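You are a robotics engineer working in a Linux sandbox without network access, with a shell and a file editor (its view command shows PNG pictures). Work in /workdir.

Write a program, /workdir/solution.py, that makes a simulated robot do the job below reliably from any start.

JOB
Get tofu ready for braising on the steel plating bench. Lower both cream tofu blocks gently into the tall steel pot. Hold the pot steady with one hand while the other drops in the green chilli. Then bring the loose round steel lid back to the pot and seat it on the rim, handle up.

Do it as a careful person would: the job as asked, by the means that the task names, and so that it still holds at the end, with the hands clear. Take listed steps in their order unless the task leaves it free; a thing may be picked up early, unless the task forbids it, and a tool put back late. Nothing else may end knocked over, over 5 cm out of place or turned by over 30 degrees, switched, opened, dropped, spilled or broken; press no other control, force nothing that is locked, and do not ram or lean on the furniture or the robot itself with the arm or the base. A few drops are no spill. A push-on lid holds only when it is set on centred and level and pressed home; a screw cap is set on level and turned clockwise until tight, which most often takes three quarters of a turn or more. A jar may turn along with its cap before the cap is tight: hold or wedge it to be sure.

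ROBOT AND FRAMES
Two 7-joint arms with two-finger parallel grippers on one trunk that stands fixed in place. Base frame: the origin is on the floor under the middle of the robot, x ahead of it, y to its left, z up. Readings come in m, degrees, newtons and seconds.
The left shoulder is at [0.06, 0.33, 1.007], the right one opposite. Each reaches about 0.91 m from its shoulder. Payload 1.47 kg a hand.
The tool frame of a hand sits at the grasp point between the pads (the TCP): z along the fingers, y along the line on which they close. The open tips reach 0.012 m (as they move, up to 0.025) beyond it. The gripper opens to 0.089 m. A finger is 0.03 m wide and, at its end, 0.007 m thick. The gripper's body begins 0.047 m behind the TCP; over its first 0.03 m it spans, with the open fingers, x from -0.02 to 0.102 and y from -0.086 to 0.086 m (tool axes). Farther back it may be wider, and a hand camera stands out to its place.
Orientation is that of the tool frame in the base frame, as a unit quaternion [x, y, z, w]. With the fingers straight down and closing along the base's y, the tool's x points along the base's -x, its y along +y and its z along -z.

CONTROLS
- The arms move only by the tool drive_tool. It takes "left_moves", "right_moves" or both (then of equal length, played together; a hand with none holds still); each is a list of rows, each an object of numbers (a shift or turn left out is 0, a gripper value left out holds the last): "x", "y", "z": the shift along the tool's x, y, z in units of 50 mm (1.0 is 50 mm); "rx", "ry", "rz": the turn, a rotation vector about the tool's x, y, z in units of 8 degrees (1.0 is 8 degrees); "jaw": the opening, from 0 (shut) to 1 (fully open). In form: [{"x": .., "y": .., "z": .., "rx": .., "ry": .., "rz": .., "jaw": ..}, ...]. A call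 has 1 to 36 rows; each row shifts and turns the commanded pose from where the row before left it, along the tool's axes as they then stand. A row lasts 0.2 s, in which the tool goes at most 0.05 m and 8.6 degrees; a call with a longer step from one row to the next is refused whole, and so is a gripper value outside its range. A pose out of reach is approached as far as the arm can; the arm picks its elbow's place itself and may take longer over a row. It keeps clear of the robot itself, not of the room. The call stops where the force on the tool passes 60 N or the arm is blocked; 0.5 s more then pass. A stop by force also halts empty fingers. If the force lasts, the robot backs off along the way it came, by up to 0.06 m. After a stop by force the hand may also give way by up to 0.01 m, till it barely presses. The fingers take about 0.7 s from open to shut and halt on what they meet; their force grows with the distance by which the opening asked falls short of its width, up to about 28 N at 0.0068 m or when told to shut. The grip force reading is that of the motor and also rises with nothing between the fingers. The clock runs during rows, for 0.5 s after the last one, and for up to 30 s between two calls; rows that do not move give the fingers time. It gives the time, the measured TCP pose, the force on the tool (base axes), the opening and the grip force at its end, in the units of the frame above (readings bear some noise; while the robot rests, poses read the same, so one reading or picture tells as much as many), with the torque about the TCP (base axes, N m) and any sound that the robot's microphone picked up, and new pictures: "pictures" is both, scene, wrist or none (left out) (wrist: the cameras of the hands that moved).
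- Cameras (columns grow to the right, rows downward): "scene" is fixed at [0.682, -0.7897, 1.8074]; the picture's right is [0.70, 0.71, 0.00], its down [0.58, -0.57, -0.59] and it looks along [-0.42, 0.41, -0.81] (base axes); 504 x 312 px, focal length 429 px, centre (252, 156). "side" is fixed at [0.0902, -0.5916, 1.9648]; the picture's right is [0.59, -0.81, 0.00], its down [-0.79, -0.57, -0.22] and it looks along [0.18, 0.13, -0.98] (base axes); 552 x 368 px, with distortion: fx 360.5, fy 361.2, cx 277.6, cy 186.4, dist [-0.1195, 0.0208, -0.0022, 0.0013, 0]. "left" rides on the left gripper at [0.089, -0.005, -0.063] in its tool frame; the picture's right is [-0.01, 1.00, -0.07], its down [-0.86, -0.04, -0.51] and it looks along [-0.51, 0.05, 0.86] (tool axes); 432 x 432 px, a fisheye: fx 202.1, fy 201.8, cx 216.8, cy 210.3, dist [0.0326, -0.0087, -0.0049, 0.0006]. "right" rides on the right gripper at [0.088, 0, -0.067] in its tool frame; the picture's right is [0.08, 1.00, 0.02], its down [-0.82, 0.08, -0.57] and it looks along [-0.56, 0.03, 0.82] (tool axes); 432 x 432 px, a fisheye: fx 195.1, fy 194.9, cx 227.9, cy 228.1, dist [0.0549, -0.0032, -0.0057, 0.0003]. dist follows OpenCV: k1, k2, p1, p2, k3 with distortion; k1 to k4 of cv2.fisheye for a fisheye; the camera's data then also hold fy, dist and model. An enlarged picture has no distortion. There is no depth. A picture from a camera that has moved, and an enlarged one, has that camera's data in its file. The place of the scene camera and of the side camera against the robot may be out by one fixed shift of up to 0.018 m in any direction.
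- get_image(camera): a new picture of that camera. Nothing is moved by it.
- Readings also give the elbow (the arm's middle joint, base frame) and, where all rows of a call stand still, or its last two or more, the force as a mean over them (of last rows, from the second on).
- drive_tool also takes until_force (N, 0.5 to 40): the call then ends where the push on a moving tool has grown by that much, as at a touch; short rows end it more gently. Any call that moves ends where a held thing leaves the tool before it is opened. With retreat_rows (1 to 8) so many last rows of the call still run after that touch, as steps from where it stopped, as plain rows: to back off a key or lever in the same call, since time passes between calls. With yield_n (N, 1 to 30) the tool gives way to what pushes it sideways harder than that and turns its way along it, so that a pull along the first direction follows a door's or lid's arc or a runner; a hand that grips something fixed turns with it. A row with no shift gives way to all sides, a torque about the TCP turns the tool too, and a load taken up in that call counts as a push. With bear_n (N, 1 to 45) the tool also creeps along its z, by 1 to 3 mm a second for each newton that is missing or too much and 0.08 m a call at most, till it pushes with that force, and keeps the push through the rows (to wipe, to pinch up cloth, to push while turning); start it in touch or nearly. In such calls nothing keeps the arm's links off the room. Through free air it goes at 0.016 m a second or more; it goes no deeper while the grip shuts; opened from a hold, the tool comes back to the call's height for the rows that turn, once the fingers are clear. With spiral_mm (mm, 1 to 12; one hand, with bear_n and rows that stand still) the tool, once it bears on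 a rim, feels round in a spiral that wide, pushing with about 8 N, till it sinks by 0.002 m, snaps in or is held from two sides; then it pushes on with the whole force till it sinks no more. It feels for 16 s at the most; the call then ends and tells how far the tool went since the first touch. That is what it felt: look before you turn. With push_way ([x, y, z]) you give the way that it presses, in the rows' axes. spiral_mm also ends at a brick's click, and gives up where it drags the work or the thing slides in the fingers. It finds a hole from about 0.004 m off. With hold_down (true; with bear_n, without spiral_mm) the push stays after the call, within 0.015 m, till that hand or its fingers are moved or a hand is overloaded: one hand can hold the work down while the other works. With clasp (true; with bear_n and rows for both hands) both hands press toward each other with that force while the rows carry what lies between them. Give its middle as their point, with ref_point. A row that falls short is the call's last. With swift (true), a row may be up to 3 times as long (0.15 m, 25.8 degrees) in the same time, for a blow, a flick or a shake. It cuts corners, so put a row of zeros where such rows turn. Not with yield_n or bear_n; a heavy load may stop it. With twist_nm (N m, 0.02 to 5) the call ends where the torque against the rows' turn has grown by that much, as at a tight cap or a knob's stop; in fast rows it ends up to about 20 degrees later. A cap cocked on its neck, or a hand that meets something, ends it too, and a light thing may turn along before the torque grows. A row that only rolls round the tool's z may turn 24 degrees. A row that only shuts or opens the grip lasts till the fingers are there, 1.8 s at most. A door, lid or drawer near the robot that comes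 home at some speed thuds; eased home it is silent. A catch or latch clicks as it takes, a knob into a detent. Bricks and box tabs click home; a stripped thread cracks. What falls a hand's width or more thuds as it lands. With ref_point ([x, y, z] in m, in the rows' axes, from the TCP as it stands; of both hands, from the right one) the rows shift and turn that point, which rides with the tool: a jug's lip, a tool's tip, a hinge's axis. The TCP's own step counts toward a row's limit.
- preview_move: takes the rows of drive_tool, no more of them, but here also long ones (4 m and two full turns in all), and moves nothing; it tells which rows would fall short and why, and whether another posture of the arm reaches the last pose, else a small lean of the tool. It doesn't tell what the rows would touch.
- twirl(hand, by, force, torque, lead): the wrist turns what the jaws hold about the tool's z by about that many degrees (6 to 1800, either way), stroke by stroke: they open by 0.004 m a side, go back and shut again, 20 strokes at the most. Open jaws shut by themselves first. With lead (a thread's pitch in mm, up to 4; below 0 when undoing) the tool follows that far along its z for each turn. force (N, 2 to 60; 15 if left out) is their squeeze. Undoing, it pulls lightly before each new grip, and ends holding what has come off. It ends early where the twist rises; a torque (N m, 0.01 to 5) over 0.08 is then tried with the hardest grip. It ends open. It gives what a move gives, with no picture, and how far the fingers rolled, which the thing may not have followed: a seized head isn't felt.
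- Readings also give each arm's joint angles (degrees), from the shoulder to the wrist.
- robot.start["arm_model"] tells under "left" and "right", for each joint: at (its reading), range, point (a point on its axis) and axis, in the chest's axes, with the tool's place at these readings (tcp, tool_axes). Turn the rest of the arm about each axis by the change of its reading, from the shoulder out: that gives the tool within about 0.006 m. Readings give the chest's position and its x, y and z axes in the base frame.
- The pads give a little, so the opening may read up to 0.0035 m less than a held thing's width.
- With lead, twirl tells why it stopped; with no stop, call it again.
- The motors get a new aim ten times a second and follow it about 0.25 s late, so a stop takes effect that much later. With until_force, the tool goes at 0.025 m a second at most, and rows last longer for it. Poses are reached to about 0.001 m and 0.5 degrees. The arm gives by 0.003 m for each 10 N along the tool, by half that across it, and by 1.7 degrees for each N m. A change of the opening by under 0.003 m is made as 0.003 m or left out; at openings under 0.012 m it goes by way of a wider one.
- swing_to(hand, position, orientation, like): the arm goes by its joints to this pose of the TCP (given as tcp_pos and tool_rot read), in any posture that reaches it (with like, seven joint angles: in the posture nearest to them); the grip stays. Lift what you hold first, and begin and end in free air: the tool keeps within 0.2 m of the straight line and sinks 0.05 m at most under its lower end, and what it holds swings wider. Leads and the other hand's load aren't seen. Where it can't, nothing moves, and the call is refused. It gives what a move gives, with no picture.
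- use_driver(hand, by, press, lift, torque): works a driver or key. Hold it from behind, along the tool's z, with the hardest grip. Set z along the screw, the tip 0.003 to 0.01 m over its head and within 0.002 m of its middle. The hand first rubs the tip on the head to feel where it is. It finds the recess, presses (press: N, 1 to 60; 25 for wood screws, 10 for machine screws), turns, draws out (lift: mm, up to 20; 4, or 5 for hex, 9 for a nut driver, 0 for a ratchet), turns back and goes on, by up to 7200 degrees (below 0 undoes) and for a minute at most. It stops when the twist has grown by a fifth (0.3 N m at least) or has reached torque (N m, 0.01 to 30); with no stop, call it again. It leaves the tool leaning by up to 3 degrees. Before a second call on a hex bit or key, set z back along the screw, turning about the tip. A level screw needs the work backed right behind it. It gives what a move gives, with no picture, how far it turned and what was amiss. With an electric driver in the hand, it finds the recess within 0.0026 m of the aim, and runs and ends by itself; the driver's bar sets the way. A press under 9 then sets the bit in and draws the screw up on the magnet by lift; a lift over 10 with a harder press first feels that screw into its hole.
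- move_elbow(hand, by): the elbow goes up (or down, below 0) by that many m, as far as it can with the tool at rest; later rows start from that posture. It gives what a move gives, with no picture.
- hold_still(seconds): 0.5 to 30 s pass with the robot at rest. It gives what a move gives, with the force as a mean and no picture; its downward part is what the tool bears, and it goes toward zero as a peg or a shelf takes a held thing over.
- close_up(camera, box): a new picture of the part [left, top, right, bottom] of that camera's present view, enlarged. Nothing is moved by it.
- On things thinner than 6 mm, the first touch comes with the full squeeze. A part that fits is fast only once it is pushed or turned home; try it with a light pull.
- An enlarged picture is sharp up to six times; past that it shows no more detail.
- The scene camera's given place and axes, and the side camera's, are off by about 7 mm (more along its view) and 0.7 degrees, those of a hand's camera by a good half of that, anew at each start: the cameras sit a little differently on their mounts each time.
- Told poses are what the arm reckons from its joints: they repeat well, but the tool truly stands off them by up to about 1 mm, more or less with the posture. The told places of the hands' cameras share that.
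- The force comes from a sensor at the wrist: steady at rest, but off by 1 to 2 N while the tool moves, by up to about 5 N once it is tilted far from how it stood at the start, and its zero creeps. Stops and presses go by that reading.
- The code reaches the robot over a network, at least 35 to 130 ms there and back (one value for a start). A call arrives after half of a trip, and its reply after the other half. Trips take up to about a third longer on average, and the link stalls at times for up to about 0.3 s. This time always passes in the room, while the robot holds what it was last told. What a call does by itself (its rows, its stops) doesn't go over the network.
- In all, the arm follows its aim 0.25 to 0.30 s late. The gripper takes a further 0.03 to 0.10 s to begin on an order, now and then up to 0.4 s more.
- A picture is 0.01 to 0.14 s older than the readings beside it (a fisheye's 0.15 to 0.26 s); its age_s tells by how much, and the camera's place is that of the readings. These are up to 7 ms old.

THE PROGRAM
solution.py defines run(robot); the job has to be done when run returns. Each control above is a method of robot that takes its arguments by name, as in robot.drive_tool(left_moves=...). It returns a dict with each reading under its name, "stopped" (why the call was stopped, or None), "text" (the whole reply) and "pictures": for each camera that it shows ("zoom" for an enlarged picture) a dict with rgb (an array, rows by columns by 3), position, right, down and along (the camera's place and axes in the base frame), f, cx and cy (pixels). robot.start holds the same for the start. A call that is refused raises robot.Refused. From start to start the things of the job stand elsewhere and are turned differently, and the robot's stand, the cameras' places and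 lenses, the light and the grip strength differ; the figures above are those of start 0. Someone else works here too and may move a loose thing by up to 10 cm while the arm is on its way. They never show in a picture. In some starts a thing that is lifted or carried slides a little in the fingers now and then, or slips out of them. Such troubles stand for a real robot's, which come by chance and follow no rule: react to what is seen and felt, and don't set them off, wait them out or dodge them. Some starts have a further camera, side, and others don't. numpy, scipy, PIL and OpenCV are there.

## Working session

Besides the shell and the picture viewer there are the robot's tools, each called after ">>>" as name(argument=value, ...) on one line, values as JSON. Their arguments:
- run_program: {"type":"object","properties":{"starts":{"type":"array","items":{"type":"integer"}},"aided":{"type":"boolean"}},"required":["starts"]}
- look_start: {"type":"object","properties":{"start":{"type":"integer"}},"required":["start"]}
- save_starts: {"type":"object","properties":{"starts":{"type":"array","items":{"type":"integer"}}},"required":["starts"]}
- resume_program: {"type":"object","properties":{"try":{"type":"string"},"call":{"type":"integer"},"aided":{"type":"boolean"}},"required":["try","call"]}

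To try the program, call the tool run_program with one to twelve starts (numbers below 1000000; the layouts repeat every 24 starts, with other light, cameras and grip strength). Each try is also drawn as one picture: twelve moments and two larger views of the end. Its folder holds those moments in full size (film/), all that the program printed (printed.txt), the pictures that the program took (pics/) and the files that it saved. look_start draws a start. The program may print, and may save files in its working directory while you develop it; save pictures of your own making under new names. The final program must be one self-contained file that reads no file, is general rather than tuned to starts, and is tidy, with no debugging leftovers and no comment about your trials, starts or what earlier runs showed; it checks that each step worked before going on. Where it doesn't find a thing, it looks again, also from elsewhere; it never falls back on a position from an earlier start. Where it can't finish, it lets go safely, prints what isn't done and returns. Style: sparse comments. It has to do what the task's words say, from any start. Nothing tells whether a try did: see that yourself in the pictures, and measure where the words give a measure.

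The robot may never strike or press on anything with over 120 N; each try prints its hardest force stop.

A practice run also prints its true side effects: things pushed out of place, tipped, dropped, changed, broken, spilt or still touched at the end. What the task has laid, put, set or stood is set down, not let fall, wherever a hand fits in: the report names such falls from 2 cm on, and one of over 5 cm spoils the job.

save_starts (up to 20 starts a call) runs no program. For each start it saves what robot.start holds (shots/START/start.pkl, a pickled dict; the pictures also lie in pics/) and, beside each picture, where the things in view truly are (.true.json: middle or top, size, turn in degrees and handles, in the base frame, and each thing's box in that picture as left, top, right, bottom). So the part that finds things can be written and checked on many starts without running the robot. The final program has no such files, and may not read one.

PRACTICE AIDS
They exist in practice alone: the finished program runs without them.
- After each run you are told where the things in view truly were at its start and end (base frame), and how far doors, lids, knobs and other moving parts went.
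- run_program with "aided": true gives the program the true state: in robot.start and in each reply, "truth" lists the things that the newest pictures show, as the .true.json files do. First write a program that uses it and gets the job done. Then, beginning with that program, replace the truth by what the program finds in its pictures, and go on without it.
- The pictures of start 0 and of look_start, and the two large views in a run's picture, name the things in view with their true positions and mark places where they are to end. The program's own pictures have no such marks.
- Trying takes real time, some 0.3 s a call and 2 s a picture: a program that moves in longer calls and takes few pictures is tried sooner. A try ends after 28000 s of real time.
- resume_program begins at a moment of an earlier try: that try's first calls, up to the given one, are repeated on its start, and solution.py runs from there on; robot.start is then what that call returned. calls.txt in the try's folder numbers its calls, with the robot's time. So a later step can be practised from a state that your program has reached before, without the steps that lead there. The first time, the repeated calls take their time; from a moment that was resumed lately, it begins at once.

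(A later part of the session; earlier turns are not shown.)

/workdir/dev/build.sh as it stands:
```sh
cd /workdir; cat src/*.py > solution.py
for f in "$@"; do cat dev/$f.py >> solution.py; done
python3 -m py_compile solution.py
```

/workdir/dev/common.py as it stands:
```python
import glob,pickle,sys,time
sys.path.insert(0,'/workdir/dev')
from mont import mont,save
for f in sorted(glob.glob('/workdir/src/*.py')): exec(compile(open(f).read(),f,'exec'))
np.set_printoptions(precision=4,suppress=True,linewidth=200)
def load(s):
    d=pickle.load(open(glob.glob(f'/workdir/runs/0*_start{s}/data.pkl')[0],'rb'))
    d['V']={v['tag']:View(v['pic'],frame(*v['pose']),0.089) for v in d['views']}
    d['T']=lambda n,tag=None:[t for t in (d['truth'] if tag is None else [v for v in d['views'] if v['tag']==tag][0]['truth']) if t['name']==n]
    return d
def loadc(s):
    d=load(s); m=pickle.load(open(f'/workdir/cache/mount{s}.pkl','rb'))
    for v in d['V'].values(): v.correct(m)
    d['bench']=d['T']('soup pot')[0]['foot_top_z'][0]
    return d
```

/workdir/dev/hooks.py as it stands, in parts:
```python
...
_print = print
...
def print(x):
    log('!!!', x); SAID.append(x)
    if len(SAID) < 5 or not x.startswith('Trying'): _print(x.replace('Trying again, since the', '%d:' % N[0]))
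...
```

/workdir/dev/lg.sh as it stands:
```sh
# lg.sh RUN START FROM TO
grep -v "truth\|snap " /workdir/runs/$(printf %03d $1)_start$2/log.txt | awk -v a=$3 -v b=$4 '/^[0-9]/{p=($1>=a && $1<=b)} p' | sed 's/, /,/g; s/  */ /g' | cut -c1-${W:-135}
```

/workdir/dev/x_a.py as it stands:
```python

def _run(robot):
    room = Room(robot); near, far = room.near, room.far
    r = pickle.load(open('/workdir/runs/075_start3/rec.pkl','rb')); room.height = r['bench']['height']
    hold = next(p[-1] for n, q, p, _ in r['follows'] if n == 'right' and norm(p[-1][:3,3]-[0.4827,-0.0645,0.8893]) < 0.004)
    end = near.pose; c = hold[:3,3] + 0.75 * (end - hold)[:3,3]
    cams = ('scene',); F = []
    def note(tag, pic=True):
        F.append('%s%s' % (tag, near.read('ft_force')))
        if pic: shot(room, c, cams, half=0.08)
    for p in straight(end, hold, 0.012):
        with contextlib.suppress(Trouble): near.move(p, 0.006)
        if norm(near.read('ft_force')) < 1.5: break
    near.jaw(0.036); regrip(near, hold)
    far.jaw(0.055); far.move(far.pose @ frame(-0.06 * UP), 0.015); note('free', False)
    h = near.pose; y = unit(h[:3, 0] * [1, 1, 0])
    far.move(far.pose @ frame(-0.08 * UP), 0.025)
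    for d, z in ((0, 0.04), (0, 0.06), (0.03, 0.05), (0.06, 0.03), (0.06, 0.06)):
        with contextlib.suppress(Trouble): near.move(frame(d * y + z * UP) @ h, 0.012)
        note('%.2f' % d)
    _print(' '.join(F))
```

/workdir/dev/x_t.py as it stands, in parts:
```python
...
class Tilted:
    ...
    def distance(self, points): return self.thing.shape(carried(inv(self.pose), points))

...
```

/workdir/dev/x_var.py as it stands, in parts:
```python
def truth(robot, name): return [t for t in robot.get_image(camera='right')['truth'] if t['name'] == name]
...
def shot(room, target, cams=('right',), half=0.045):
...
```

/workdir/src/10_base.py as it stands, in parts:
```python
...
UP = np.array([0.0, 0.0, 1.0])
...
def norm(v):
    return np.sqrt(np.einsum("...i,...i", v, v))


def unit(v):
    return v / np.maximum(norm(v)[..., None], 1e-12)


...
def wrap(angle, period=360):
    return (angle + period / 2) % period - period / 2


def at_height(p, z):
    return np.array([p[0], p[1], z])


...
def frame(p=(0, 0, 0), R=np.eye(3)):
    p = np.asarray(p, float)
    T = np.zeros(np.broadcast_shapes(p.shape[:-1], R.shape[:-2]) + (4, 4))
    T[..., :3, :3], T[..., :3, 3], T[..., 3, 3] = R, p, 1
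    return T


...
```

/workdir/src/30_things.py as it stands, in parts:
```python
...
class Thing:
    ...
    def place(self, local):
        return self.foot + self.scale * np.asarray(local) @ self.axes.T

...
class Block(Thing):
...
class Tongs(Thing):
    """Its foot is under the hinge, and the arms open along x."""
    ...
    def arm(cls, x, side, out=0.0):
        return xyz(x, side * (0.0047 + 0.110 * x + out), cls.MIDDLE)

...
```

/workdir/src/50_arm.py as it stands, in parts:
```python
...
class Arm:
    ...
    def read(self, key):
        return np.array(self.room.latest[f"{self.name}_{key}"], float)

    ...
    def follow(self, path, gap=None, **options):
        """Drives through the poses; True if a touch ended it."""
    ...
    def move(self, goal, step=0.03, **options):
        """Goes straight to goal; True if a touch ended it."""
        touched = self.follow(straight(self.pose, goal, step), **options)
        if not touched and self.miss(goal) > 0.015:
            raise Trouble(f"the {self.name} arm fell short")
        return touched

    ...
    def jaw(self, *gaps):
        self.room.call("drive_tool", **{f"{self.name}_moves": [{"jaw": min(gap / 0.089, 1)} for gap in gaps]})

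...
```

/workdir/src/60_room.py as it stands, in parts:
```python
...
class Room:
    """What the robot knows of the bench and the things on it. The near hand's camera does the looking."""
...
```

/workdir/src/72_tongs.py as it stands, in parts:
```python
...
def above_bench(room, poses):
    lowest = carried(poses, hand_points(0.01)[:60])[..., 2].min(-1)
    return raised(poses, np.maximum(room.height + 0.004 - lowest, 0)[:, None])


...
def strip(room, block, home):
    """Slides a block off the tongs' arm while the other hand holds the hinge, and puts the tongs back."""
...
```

>>> resume_program(try="075_start3", call=172)

```text
start 3: the program ran to its end; ended at 363 s after 24 calls; force stops 0; side effects: tongs was pushed out of place; tongs/arm is still touched; picture: runs/079_start3/film.png
truly, at the start (base frame, m): tofu block middle [0.557, -0.275, 0.833]; soup pot middle [0.424, -0.371, 0.908], turned 125.0 degrees; tofu block middle [0.644, -0.175, 0.833]; chilli middle [0.56, -0.065, 0.828], turned 129.0 degrees; pot lid middle [0.262, -0.527, 0.838], turned 159.0 degrees
truly, at the end (base frame, m): tofu block middle [0.442, -0.393, 0.858]; soup pot middle [0.43, -0.425, 0.908], turned 124.0 degrees; tofu block middle [0.482, -0.138, 0.858]; chilli middle [0.56, -0.065, 0.828], turned 129.0 degrees; pot lid middle [0.262, -0.527, 0.838], turned 159.0 degrees; tongs middle [0.509, 0.024, 0.935], turned -78.0 degrees; side plate middle [0.736, 0.074, 0.853], turned 115.0 degrees; side plate middle [0.736, 0.073, 0.842], turned -103.0 degrees; side plate middle [0.738, 0.073, 0.832], turned 110.0 degrees; rice bowl middle [0.873, 0.239, 0.842], turned -178.0 degrees; side plate middle [0.599, -0.216, 0.664], turned -176.0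 degrees; side plate middle [0.599, -0.217, 0.653], turned 101.0 degrees; sizzle board middle [0.743, 0.014, 0.616], turned -180.0 degrees; side plate middle [0.599, -0.218, 0.642], turned 89.0 degrees; side plate middle [0.6, -0.218, 0.631], turned -154.0 degrees; sizzle board middle [0.743, 0.015, 0.592], turned -180.0 degrees
truly, parts that move: induction plate heat dial turns from 210 (shut) to 0 (open) degrees: 210 at the start, 210 to 210 on the way, 210 at the end
free[0.2 0.1 0.1] 0.00[-0.3  0.1 -1.6] 0.00[-0.1  0.  -2.1] 0.03[-0.2  0.1 -1.5] 0.06[-0.3 -0.2 -1.3] 0.06[-0.3  0.1 -2.2]
```

View /workdir/runs/079_start3/strip.png

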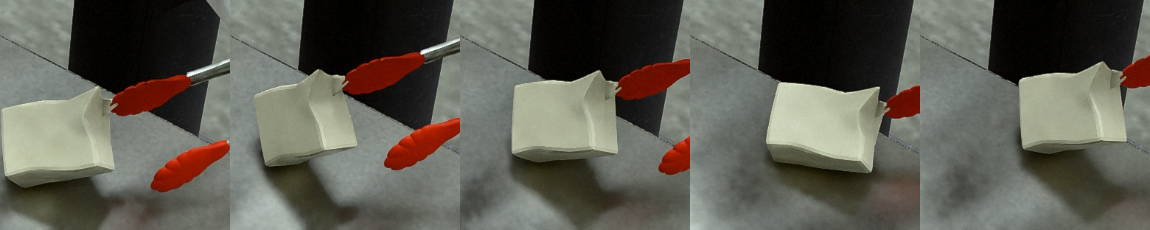

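```bash
cd /workdir; python3 - <<'EOF'
s=open('dev/x_a.py').read()
i=s.index("    for p in straight")
s=s[:i]+'''    h = far.pose; along = unit((end - hold)[:3, 3] * [1, 1, 0]); a0 = np.radians(18); L = 0.08
    for k, a in enumerate(np.radians([28, 38, 48, 58, 68, 78, 88, 88])):
        T = norm(near.read('ft_force')); L += np.clip((9 - T) * 0.0015, -0.006, 0.006)
        with contextlib.suppress(Trouble): far.move(frame(along * (0.08 * np.cos(a0) - L * np.cos(a)) + UP * (L * np.sin(a) - 0.08 * np.sin(a0))) @ h, 0.008)
        note('%.0f/%.0f' % (np.degrees(a), 1000 * L), k % 2)
    _print(' '.join(F))
'''
open('dev/x_a.py','w').write(s)
EOF
bash dev/build.sh hooks x_var x_a
```

```text
(no output)
```

>>> resume_program(try="075_start3", call=172)

```text
start 3: the program ran to its end; ended at 350 s after 16 calls; force stops 0; side effects: tongs was pushed out of place; tongs is still touched; tongs/arm is still touched; tofu is still touched; picture: runs/080_start3/film.png
truly, at the start (base frame, m): tofu block middle [0.557, -0.275, 0.833]; soup pot middle [0.424, -0.371, 0.908], turned 125.0 degrees; tofu block middle [0.644, -0.175, 0.833]; chilli middle [0.56, -0.065, 0.828], turned 129.0 degrees; pot lid middle [0.262, -0.527, 0.838], turned 159.0 degrees
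truly, at the end (base frame, m): tofu block middle [0.442, -0.393, 0.858]; soup pot middle [0.43, -0.425, 0.908], turned 124.0 degrees; tofu block middle [0.512, -0.271, 0.851]; chilli middle [0.56, -0.065, 0.828], turned 129.0 degrees; pot lid middle [0.262, -0.527, 0.838], turned 159.0 degrees; tongs middle [0.522, -0.107, 0.939], turned -75.0 degrees; side plate middle [0.599, -0.216, 0.664], turned -176.0 degrees; side plate middle [0.599, -0.217, 0.653], turned 101.0 degrees; side plate middle [0.599, -0.218, 0.642], turned 89.0 degrees; side plate middle [0.6, -0.218, 0.631], turned -154.0 degrees; induction plate heat dial middle [0.685, -0.386, 0.855], turned to 210.0 degrees (shut 210.0, open 0.0); side plate middle [0.599, -0.217, 0.62], turned -127.0 degrees; rice bowl middle [0.469, -0.348, 0.63], turned -1.0 degrees; side plate middle [0.599, -0.217, 0.609], turned 11.0 degrees; rice bowl middle [0.469, -0.348, 0.616], turned -120.0 degrees; side plate middle [0.598, -0.217, 0.598], turned 52.0 degrees
truly, parts that move: induction plate heat dial turns from 210 (shut) to 0 (open) degrees: 210 at the start, 210 to 210 on the way, 210 at the end
28/75[-1.8  9.   3.3] 38/73[-1.5  6.9  5.2] 48/74[-0.3  2.1  4. ] 58/80[-0.3  1.3  2.5] 68/86[ 0.2 -2.4  3.4] 78/92[ 0.4 -3.3  3.5] 88/98[-0.3 -1.   2. ] 88/104[-0.3 -2.3  4.9]
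```

View /workdir/runs/080_start3/strip.png

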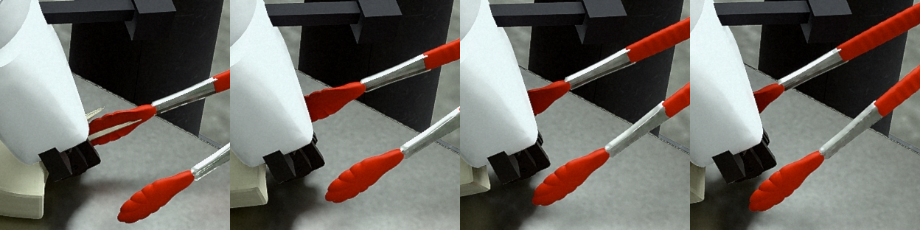

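```bash
cd /workdir; cat > dev/x_b.py <<'EOF'

import os
START = int(os.getcwd().split('start')[-1])
def _run(robot):
    room = Room(robot); near, far = room.near, room.far
    r = pickle.load(open('/workdir/runs/%s_start%d/rec.pkl' % ('075' if START < 100 else '074', START), 'rb')); room.height = r['bench']['height']
    hold = near.pose; G = r['follows']
    i = next(i for i in range(2, len(G)) if G[i - 1][0] == 'left' and G[i][0] == 'right' and norm(G[i][2][0][:3, 3] - hold[:3, 3]) < 0.02)
    up = unit((hold - G[i][2][0])[:3, 3]); along = unit((G[i][2][1] - G[i][2][0])[:3, 3])
    end = [p[-1] for n, q, p, _ in G[i:i + 14] if n == 'right' and np.abs(p[-1][:3, :3] - hold[:3, :3]).max() < 0.03]
    end = max(end, key=lambda p: p[:3, 3] @ along); x0 = 0.294 - (end - hold)[:3, 3] @ along
    if START == 142: x0 = 0.155
    def at(x, depth=16, y=0): return above_bench(room, (frame((x / 1000 - x0) * along - depth / 1000 * up + y / 1000 * np.cross(up, along)) @ hold)[None])[0]
    F = ['x0 %.3f' % x0]
    def go(*poses):
        try: near.follow(poses)
        except Trouble as e: F.append(str(e)[-20:] if 'force' not in str(e) else str(e)[35:50])
        F.append('%.0f:%.0f' % (1000 * (x0 + (near.pose - hold)[:3, 3] @ along), norm(near.read('ft_force') - rest)))
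    near.jaw(0.010); rest = near.read('ft_force')
    variant(near, go, at, 1000 * x0)
    c = at(270)[:3, 3]
    shot(room, c, ('scene',), half=0.08)
    t = min(truth(robot, 'tofu block') + [t for t in robot.get_image(camera='scene')['truth'] if t['name'] == 'tofu block'], key=lambda t: norm(np.array(t['centre']) - c))
    d = np.array(t['centre']) - end[:3, 3]; h = unit(along * [1, 1, 0]); k = np.array(t['corners'])
    _print(' '.join(F), 'landed %.3f %.3f' % (d @ h, d @ np.cross(UP, h)), 'sides', (1000 * norm(k - np.roll(k, 1, 0))).round())
EOF
cat > dev/x_v.py <<'EOF'

def variant(near, go, at, x0):
    go(at(x0))
    go(*[at(x) for x in np.linspace(x0, 294, 6)[1:]])
    go(at(294))
EOF
bash dev/build.sh hooks x_var x_b x_v
```

```text
(no output)
```

>>> resume_program(try="075_start3", call=162, aided=true)

```text
start 3: the program ran to its end; ended at 332 s after 8 calls; force stops 0; side effects: tongs was pushed out of place; tongs is still touched; tongs/arm is still touched; picture: runs/081_start3/film.png
truly, at the start (base frame, m): tofu block middle [0.557, -0.275, 0.833]; soup pot middle [0.424, -0.371, 0.908], turned 125.0 degrees; tofu block middle [0.644, -0.175, 0.833]; chilli middle [0.56, -0.065, 0.828], turned 129.0 degrees; pot lid middle [0.262, -0.527, 0.838], turned 159.0 degrees
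truly, at the end (base frame, m): tofu block middle [0.442, -0.393, 0.858]; soup pot middle [0.43, -0.425, 0.908], turned 124.0 degrees; tofu block middle [0.503, -0.247, 0.833]; chilli middle [0.56, -0.065, 0.828], turned 129.0 degrees; pot lid middle [0.262, -0.527, 0.838], turned 159.0 degrees; tongs middle [0.515, -0.035, 0.876], turned -78.0 degrees; side plate middle [0.736, 0.074, 0.853], turned 115.0 degrees; side plate middle [0.736, 0.073, 0.842], turned -103.0 degrees; side plate middle [0.738, 0.073, 0.832], turned 110.0 degrees; induction plate heat dial middle [0.685, -0.386, 0.855], turned to 210.0 degrees (shut 210.0, open 0.0); sizzle board middle [0.743, 0.014, 0.616], turned -180.0 degrees; sizzle board middle [0.743, 0.015, 0.592], turned -180.0 degrees; sizzle board middle [0.743, 0.014, 0.568], turned -179.0 degrees; rice bowl middle [0.872, 0.24, 0.856], turned -18.0 degrees; sizzle board middle [0.743, 0.014, 0.544], turned -180.0 degrees
truly, parts that move: induction plate heat dial turns from 210 (shut) to 0 (open) degrees: 210 at the start, 210 to 210 on the way, 210 at the end
x0 0.157 157:0 290:3 290:5 landed 0.051 0.003 sides [69. 48. 68. 50.]
```

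>>> resume_program(try="074_start134", call=13, aided=true)

```text
start 134: the program ran to its end; ended at 46 s after 8 calls; force stops 0; side effects: tongs was pushed out of place; tongs is still touched; tongs/arm is still touched; picture: runs/082_start134/film.png
truly, at the start (base frame, m): tofu block middle [0.565, -0.299, 0.827]; soup pot middle [0.384, -0.392, 0.902], turned -111.0 degrees; tofu block middle [0.648, -0.2, 0.829]; chilli middle [0.588, -0.092, 0.822], turned -142.0 degrees; pot lid middle [0.12, -0.682, 0.832], turned 57.0 degrees
truly, at the end (base frame, m): tofu block middle [0.565, -0.299, 0.827]; soup pot middle [0.384, -0.392, 0.902], turned -111.0 degrees; tofu block middle [0.516, -0.519, 0.827]; chilli middle [0.588, -0.092, 0.822], turned -142.0 degrees; pot lid middle [0.12, -0.682, 0.832], turned 57.0 degrees; tongs middle [0.591, -0.301, 0.886], turned -87.0 degrees; induction plate heat dial middle [0.692, -0.41, 0.849], turned to 210.0 degrees (shut 210.0, open 0.0); bench cloth middle [0.639, -0.642, 0.814], its own corners [[0.736, -0.595, 0.813], [0.735, -0.596, 0.815], [0.601, -0.741, 0.815], [0.604, -0.743, 0.813]], 53% lying open; rice bowl middle [0.405, -0.341, 0.624], turned 88.0 degrees; rice bowl middle [0.405, -0.341, 0.61], turned -30.0 degrees; takeaway tray middle [0.399, -0.694, 0.836], turned -136.0 degrees; takeaway tray middle [0.399, -0.694, 0.83], turned -136.0 degrees; rice bowl middle [0.406, -0.34, 0.596], turned -53.0 degrees; rice bowl middle [0.405, -0.34, 0.582], turned -1.0 degrees; rice bowl middle [0.406, -0.34, 0.568], turned 155.0 degrees; induction plate middle [0.877, -0.466, 0.845], turned -131.0 degrees
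truly, parts that move: induction plate heat dial turns from 210 (shut) to 0 (open) degrees: 210 at the start, 210 to 210 on the way, 210 at the end
x0 0.175 175:0 289:0 289:0 landed 0.076 -0.025 sides [68. 52. 68. 48.]
```

```bash
cd /workdir && for s in 121 133 137 139 142; do grep -m1 push_off runs/074_start$s/log.txt | cut -c1-30; done; tail -4 runs/081_start3/log.txt | cut -c1-150; python3 -c "
import cv2,numpy as np
cv2.imwrite('v/a.png',np.hstack([cv2.imread(f'runs/{s}/strip.png') for s in ('081_start3','082_start134')]))"
```

```text
13 37s push_off/jaw r[0.4254, 
13 40s push_off/jaw r[0.5013, 
13 37s push_off/jaw r[0.5184, 
13 36s push_off/jaw r[0.489, -
14 38s push_off/jaw r[0.4742, 
2 329s go r[0.4822, -0.0604, 0.8724] F[-0.3, 0.1, 0.0] g10.1/0.1 q[72, 15, -51, 123, 48, 52, -105] 
3 330s go r[0.4939, -0.191, 0.8469] F[0.0, 1.4, 2.6] g10.1/0.4 q[62, 16, -56, 127, 48, 56, -121] 
4 331s go r[0.4949, -0.191, 0.8467] F[-1.2, 1.0, 5.3] g9.5/0.0 q[61, 16, -56, 127, 48, 56, -121] 
cpu 0.775400052
```

View /workdir/v/a.png

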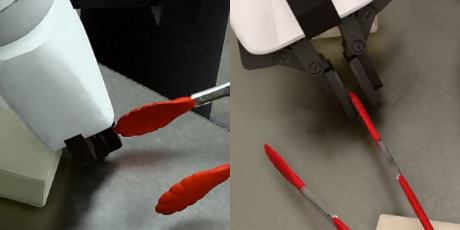

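```bash
cd /workdir/dev; cat > /tmp/t.py <<'EOF'
from mock import *
for n in range(24):
    w=pickle.load(open(f'/workdir/cache/world{n}.pkl','rb')); tongs=Tongs(**w['tongs']); bs=[Block(**b) for b in w['blocks'][:2]]
    b=min(bs,key=lambda b:tongs.distance(b.middle)); b.foot=at_height(b.foot,tongs.foot[2])
    x=np.arange(0.05,0.2725,0.001); out=[]
    for s in (1,-1):
        d=-b.distance(tongs.place(Tongs.arm(x,s)))
        if d.max()>-0.01: out.append('side%+d %.0f..%.0f d%.0f'%(s,*(1000*x[d>=min(0,d.max())][[0,-1]]),1000*d.max()))
    print(n,out,'ang %.0f'%wrap(b.yaw-tongs.yaw,180), 'reach %.2f'%norm(tongs.place(Tongs.arm(0.2,-1))-[0.06,-0.33,1.007]))
EOF
PYTHONPATH=. python3 /tmp/t.py
```

```text
Traceback (most recent call last):
  File "/tmp/t.py", line 1, in <module>
    from mock import *
  File "/workdir/dev/mock.py", line 2, in <module>
    import common
  File "/workdir/dev/common.py", line 3, in <module>
    from mont import mont,save
  File "/workdir/dev/mont.py", line 1, in <module>
    import pickle,sys,numpy as np,cv2
ModuleNotFoundError: No module named 'cv2'
```

```bash
cd /workdir/dev && cp /tmp/t.py t_x.py && python3 t_x.py
```

```text
0 ['side-1 196..228 d11'] ang -58 reach 0.61
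1 ['side-1 167..229 d15'] ang -50 reach 0.60
2 ['side-1 272..272 d-10'] ang -79 reach 0.61
3 ['side-1 195..258 d15'] ang -50 reach 0.66
4 ['side+1 245..245 d-9', 'side-1 218..272 d15'] ang -65 reach 0.66
5 ['side+1 231..265 d12', 'side-1 265..265 d-2'] ang -44 reach 0.67
6 [] ang -79 reach 0.65
7 [] ang -89 reach 0.66
8 ['side+1 239..272 d15'] ang -40 reach 0.69
9 ['side-1 217..217 d-3'] ang -57 reach 0.61
10 ['side-1 217..217 d-2'] ang -67 reach 0.62
11 ['side-1 124..124 d-7'] ang 82 reach 0.98
12 ['side-1 170..211 d14'] ang -61 reach 0.58
13 ['side+1 237..237 d-5', 'side-1 222..272 d15'] ang -49 reach 0.66
14 ['side-1 210..261 d15'] ang -73 reach 0.67
15 ['side-1 272..272 d-4'] ang -64 reach 0.69
16 ['side-1 269..272 d3'] ang -53 reach 0.88
17 ['side-1 180..230 d14'] ang -75 reach 0.60
18 ['side-1 189..226 d4'] ang -89 reach 0.61
19 ['side+1 232..238 d2', 'side-1 236..265 d10'] ang -41 reach 0.61
20 ['side-1 218..218 d-9'] ang -80 reach 0.56
21 [] ang -86 reach 0.57
22 ['side-1 172..223 d15'] ang -62 reach 0.64
23 ['side-1 154..200 d4'] ang 83 reach 0.63
```

>>> resume_program(try="074_start133", call=12, aided=true)

```text
start 133: the program ran to its end; ended at 44 s after 8 calls; force stops 0; side effects: tongs was pushed out of place; tongs is still touched; tongs/arm is still touched; tofu is still touched; picture: runs/083_start133/film.png
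truly, at the start (base frame, m): tofu block middle [0.549, -0.29, 0.831]; soup pot middle [0.422, -0.47, 0.906], turned -57.0 degrees; tofu block middle [0.632, -0.193, 0.832]; chilli middle [0.596, -0.1, 0.826], turned 159.0 degrees; pot lid middle [0.188, -0.627, 0.836], turned -142.0 degrees
truly, at the end (base frame, m): tofu block middle [0.549, -0.29, 0.831]; soup pot middle [0.422, -0.47, 0.906], turned -57.0 degrees; tofu block middle [0.479, -0.211, 0.832]; chilli middle [0.596, -0.1, 0.826], turned 159.0 degrees; pot lid middle [0.188, -0.627, 0.836], turned -142.0 degrees; tongs middle [0.537, -0.067, 0.886], turned -93.0 degrees; side plate middle [0.743, 0.11, 0.851], turned 177.0 degrees; side plate middle [0.743, 0.109, 0.84], turned -41.0 degrees; side plate middle [0.744, 0.11, 0.829], turned 172.0 degrees; rice bowl middle [0.385, -0.29, 0.628], turned 98.0 degrees; rice bowl middle [0.385, -0.29, 0.614], turned -21.0 degrees; rice bowl middle [0.385, -0.29, 0.6], turned -44.0 degrees; induction plate heat dial middle [0.677, -0.4, 0.853], turned to 210.0 degrees (shut 210.0, open 0.0); rice bowl middle [0.385, -0.29, 0.586], turned 9.0 degrees; rice bowl middle [0.385, -0.29, 0.572], turned 164.0 degrees; rice bowl middle [0.385, -0.29, 0.558], turned 125.0 degrees
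truly, parts that move: induction plate heat dial turns from 210 (shut) to 0 (open) degrees: 210 at the start, 210 to 210 on the way, 210 at the end
x0 0.186 186:0 273:27 289:31 landed 0.029 0.007 sides [56. 66. 97. 67.]
```

View /workdir/runs/083_start133/strip.png

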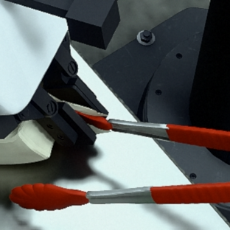

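```bash
cd /workdir && cat > dev/x_v.py <<'EOF'

def variant(near, go, at, x0):
    rest = near.read('ft_force')
    go(at(x0))
    go(*[at(x) for x in np.linspace(x0, 294, 6)[1:]])
    for d in (16, 16, 16, 16, 0, 0, 16, 0, 0):
        if norm(near.read('ft_force') - rest) < 2: break
        go(at(294, d))
EOF
sed -i "s/room.height = r\['bench'\]\['height'\]/room.height = r['snaps'][-1]['height'] if r['snaps'] else r['bench']['height']/" dev/x_b.py; bash dev/build.sh hooks x_var x_b x_v; tail -4 runs/083_start133/log.txt | cut -c1-170;  W=150 bash dev/lg.sh 74 133 12 23
```

```text
2 41s go r[0.5034, -0.0752, 0.8789] F[-0.2, 0.9, -0.3] g10.1/0.2 q[4, 7, 16, 131, 64, 37, -110] 
3 42s go r[0.4834, -0.1583, 0.8578] F[4.8, 23.7, 13.5] g11.5/4.6 q[-2, 4, 11, 138, 64, 44, -122] 
4 43s go r[0.4813, -0.1733, 0.8516] F[7.4, 26.7, 15.3] g11.9/5.3 q[-3, 4, 10, 138, 63, 44, -122] 
cpu 0.387201405
12 38s jaw l[0.5332,0.0364,0.9241] F[-0.3,-1.2,0.5] g17.8/27.7 q[160,-49,-123,144,0,-72,30] 
13 40s push_off/jaw r[0.5013,-0.0809,0.8949] F[0.0,0.9,0.1] g10.1/0.1 q[3,5,15,131,63,39,-108] 
14 42s push_off r[0.4983,-0.0972,0.8697] F[-0.2,1.3,0.5] g10.1/0.0 q[2,7,15,133,65,39,-114] 
15 43s push_off r[0.4927,-0.1151,0.8632] F[1.1,10.3,6.0] g10.1/0.1 q[0,6,14,135,66,40,-117] 
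16 44s push_off r[0.4913,-0.1272,0.8595] F[1.8,17.4,13.0] g11.2/3.0 q[0,6,13,136,66,41,-119] 
17 46s push_off r[0.4892,-0.1376,0.8548] F[3.1,18.5,14.1] g11.9/5.8 q[-1,6,12,136,65,41,-119] 
18 47s push_off r[0.4872,-0.1493,0.8478] F[2.1,9.7,10.3] g11.5/4.9 q[-1,6,12,137,66,41,-121] 
19 48s push_off r[0.482,-0.1635,0.8489] F[3.3,13.2,7.8] g11.9/5.6 q[-3,5,10,138,64,43,-122] 
20 50s push_off r[0.4795,-0.181,0.8471] F[2.8,7.8,4.8] g11.9/5.2 q[-4,5,9,139,64,45,-123] 
21 50s push_off r[0.4772,-0.1884,0.847] F[0.6,1.5,-0.1] g10.1/0.9 q[-5,4,8,139,63,45,-124] the held thing left the tool
22 52s push_off/jaw r[0.4772,-0.1885,0.847] F[-0.2,0.7,0.3] g36.0/0.0 q[-5,4,8,139,63,45,-124] 
23 58s regrip/feel/move r[0.5015,-0.0799,0.8946] F[0.0,1.3,0.2] g36.0/0.0 q[3,5,15,131,63,39,-108] 
```

>>> resume_program(try="074_start133", call=12, aided=true)

```text
start 133: the program ran to its end; ended at 50 s after 16 calls; force stops 0; side effects: tongs was pushed out of place; tongs is still touched; tongs/arm is still touched; tofu is still touched; picture: runs/084_start133/film.png
truly, at the start (base frame, m): tofu block middle [0.549, -0.29, 0.831]; soup pot middle [0.422, -0.47, 0.906], turned -57.0 degrees; tofu block middle [0.632, -0.193, 0.832]; chilli middle [0.596, -0.1, 0.826], turned 159.0 degrees; pot lid middle [0.188, -0.627, 0.836], turned -142.0 degrees
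truly, at the end (base frame, m): tofu block middle [0.549, -0.29, 0.831]; soup pot middle [0.422, -0.47, 0.906], turned -57.0 degrees; tofu block middle [0.475, -0.211, 0.833]; chilli middle [0.596, -0.1, 0.826], turned 159.0 degrees; pot lid middle [0.188, -0.627, 0.836], turned -142.0 degrees; tongs middle [0.539, -0.061, 0.891], turned -94.0 degrees; side plate middle [0.608, -0.158, 0.661], turned -118.0 degrees; side plate middle [0.743, 0.11, 0.851], turned 177.0 degrees; side plate middle [0.608, -0.159, 0.65], turned 159.0 degrees; side plate middle [0.743, 0.109, 0.84], turned -41.0 degrees; side plate middle [0.744, 0.11, 0.829], turned 172.0 degrees; side plate middle [0.608, -0.158, 0.639], turned 147.0 degrees; side plate middle [0.609, -0.157, 0.629], turned -96.0 degrees; rice bowl middle [0.385, -0.29, 0.628], turned 98.0 degrees; side plate middle [0.608, -0.158, 0.618], turned -69.0 degrees; side plate middle [0.608, -0.158, 0.607], turned 69.0 degrees
x0 0.186 186:0 273:28 295:24 294:16 293:12 291:9 294:10 294:9 292:6 294:8 293:7 landed 0.034 0.002 sides [49. 69. 53. 63.]
```

```bash
cd /workdir; cat > dev/x_v.py <<'EOF'

def variant(near, go, at, x0):
    rest = near.read('ft_force')
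    go(at(x0))
    go(*[at(x) for x in np.linspace(x0, 294, 6)[1:]])
    for p in ([294], [294], [280, 315], [315], [295, 335], [335]):
        if norm(near.read('ft_force') - rest) < 2.5: break
        go(*[at(x, 10) for x in p])
EOF
bash dev/build.sh hooks x_var x_b x_v
```

```text
(no output)
```

>>> resume_program(try="074_start133", call=12, aided=true)

```text
start 133: the program ran to its end; ended at 48 s after 12 calls; force stops 0; side effects: tongs was pushed out of place; tongs is still touched; tongs/arm is still touched; picture: runs/085_start133/film.png
truly, at the start (base frame, m): tofu block middle [0.549, -0.29, 0.831]; soup pot middle [0.422, -0.47, 0.906], turned -57.0 degrees; tofu block middle [0.632, -0.193, 0.832]; chilli middle [0.596, -0.1, 0.826], turned 159.0 degrees; pot lid middle [0.188, -0.627, 0.836], turned -142.0 degrees
truly, at the end (base frame, m): tofu block middle [0.549, -0.29, 0.831]; soup pot middle [0.422, -0.47, 0.906], turned -57.0 degrees; tofu block middle [0.467, -0.269, 0.831]; chilli middle [0.596, -0.1, 0.826], turned 159.0 degrees; pot lid middle [0.188, -0.627, 0.836], turned -142.0 degrees; tongs middle [0.542, -0.056, 0.886], turned -94.0 degrees; side plate middle [0.743, 0.11, 0.851], turned 177.0 degrees; side plate middle [0.743, 0.109, 0.84], turned -41.0 degrees; side plate middle [0.608, -0.158, 0.661], turned -118.0 degrees; side plate middle [0.744, 0.11, 0.829], turned 172.0 degrees; side plate middle [0.608, -0.159, 0.65], turned 159.0 degrees; rice bowl middle [0.385, -0.29, 0.628], turned 98.0 degrees; side plate middle [0.608, -0.158, 0.639], turned 147.0 degrees; side plate middle [0.609, -0.157, 0.629], turned -96.0 degrees; side plate middle [0.608, -0.158, 0.618], turned -69.0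 degrees; induction plate heat dial middle [0.677, -0.4, 0.853], turned to 210.0 degrees (shut 210.0, open 0.0)
truly, parts that move: induction plate heat dial turns from 210 (shut) to 0 (open) degrees: 210 at the start, 210 to 210 on the way, 210 at the end
x0 0.186 186:0 272:29 291:32 293:30 321:12 315:5 nd lost what it held 330:0 landed 0.092 0.007 sides [47. 68. 46. 65.]
```

View /workdir/runs/085_start133/strip.png

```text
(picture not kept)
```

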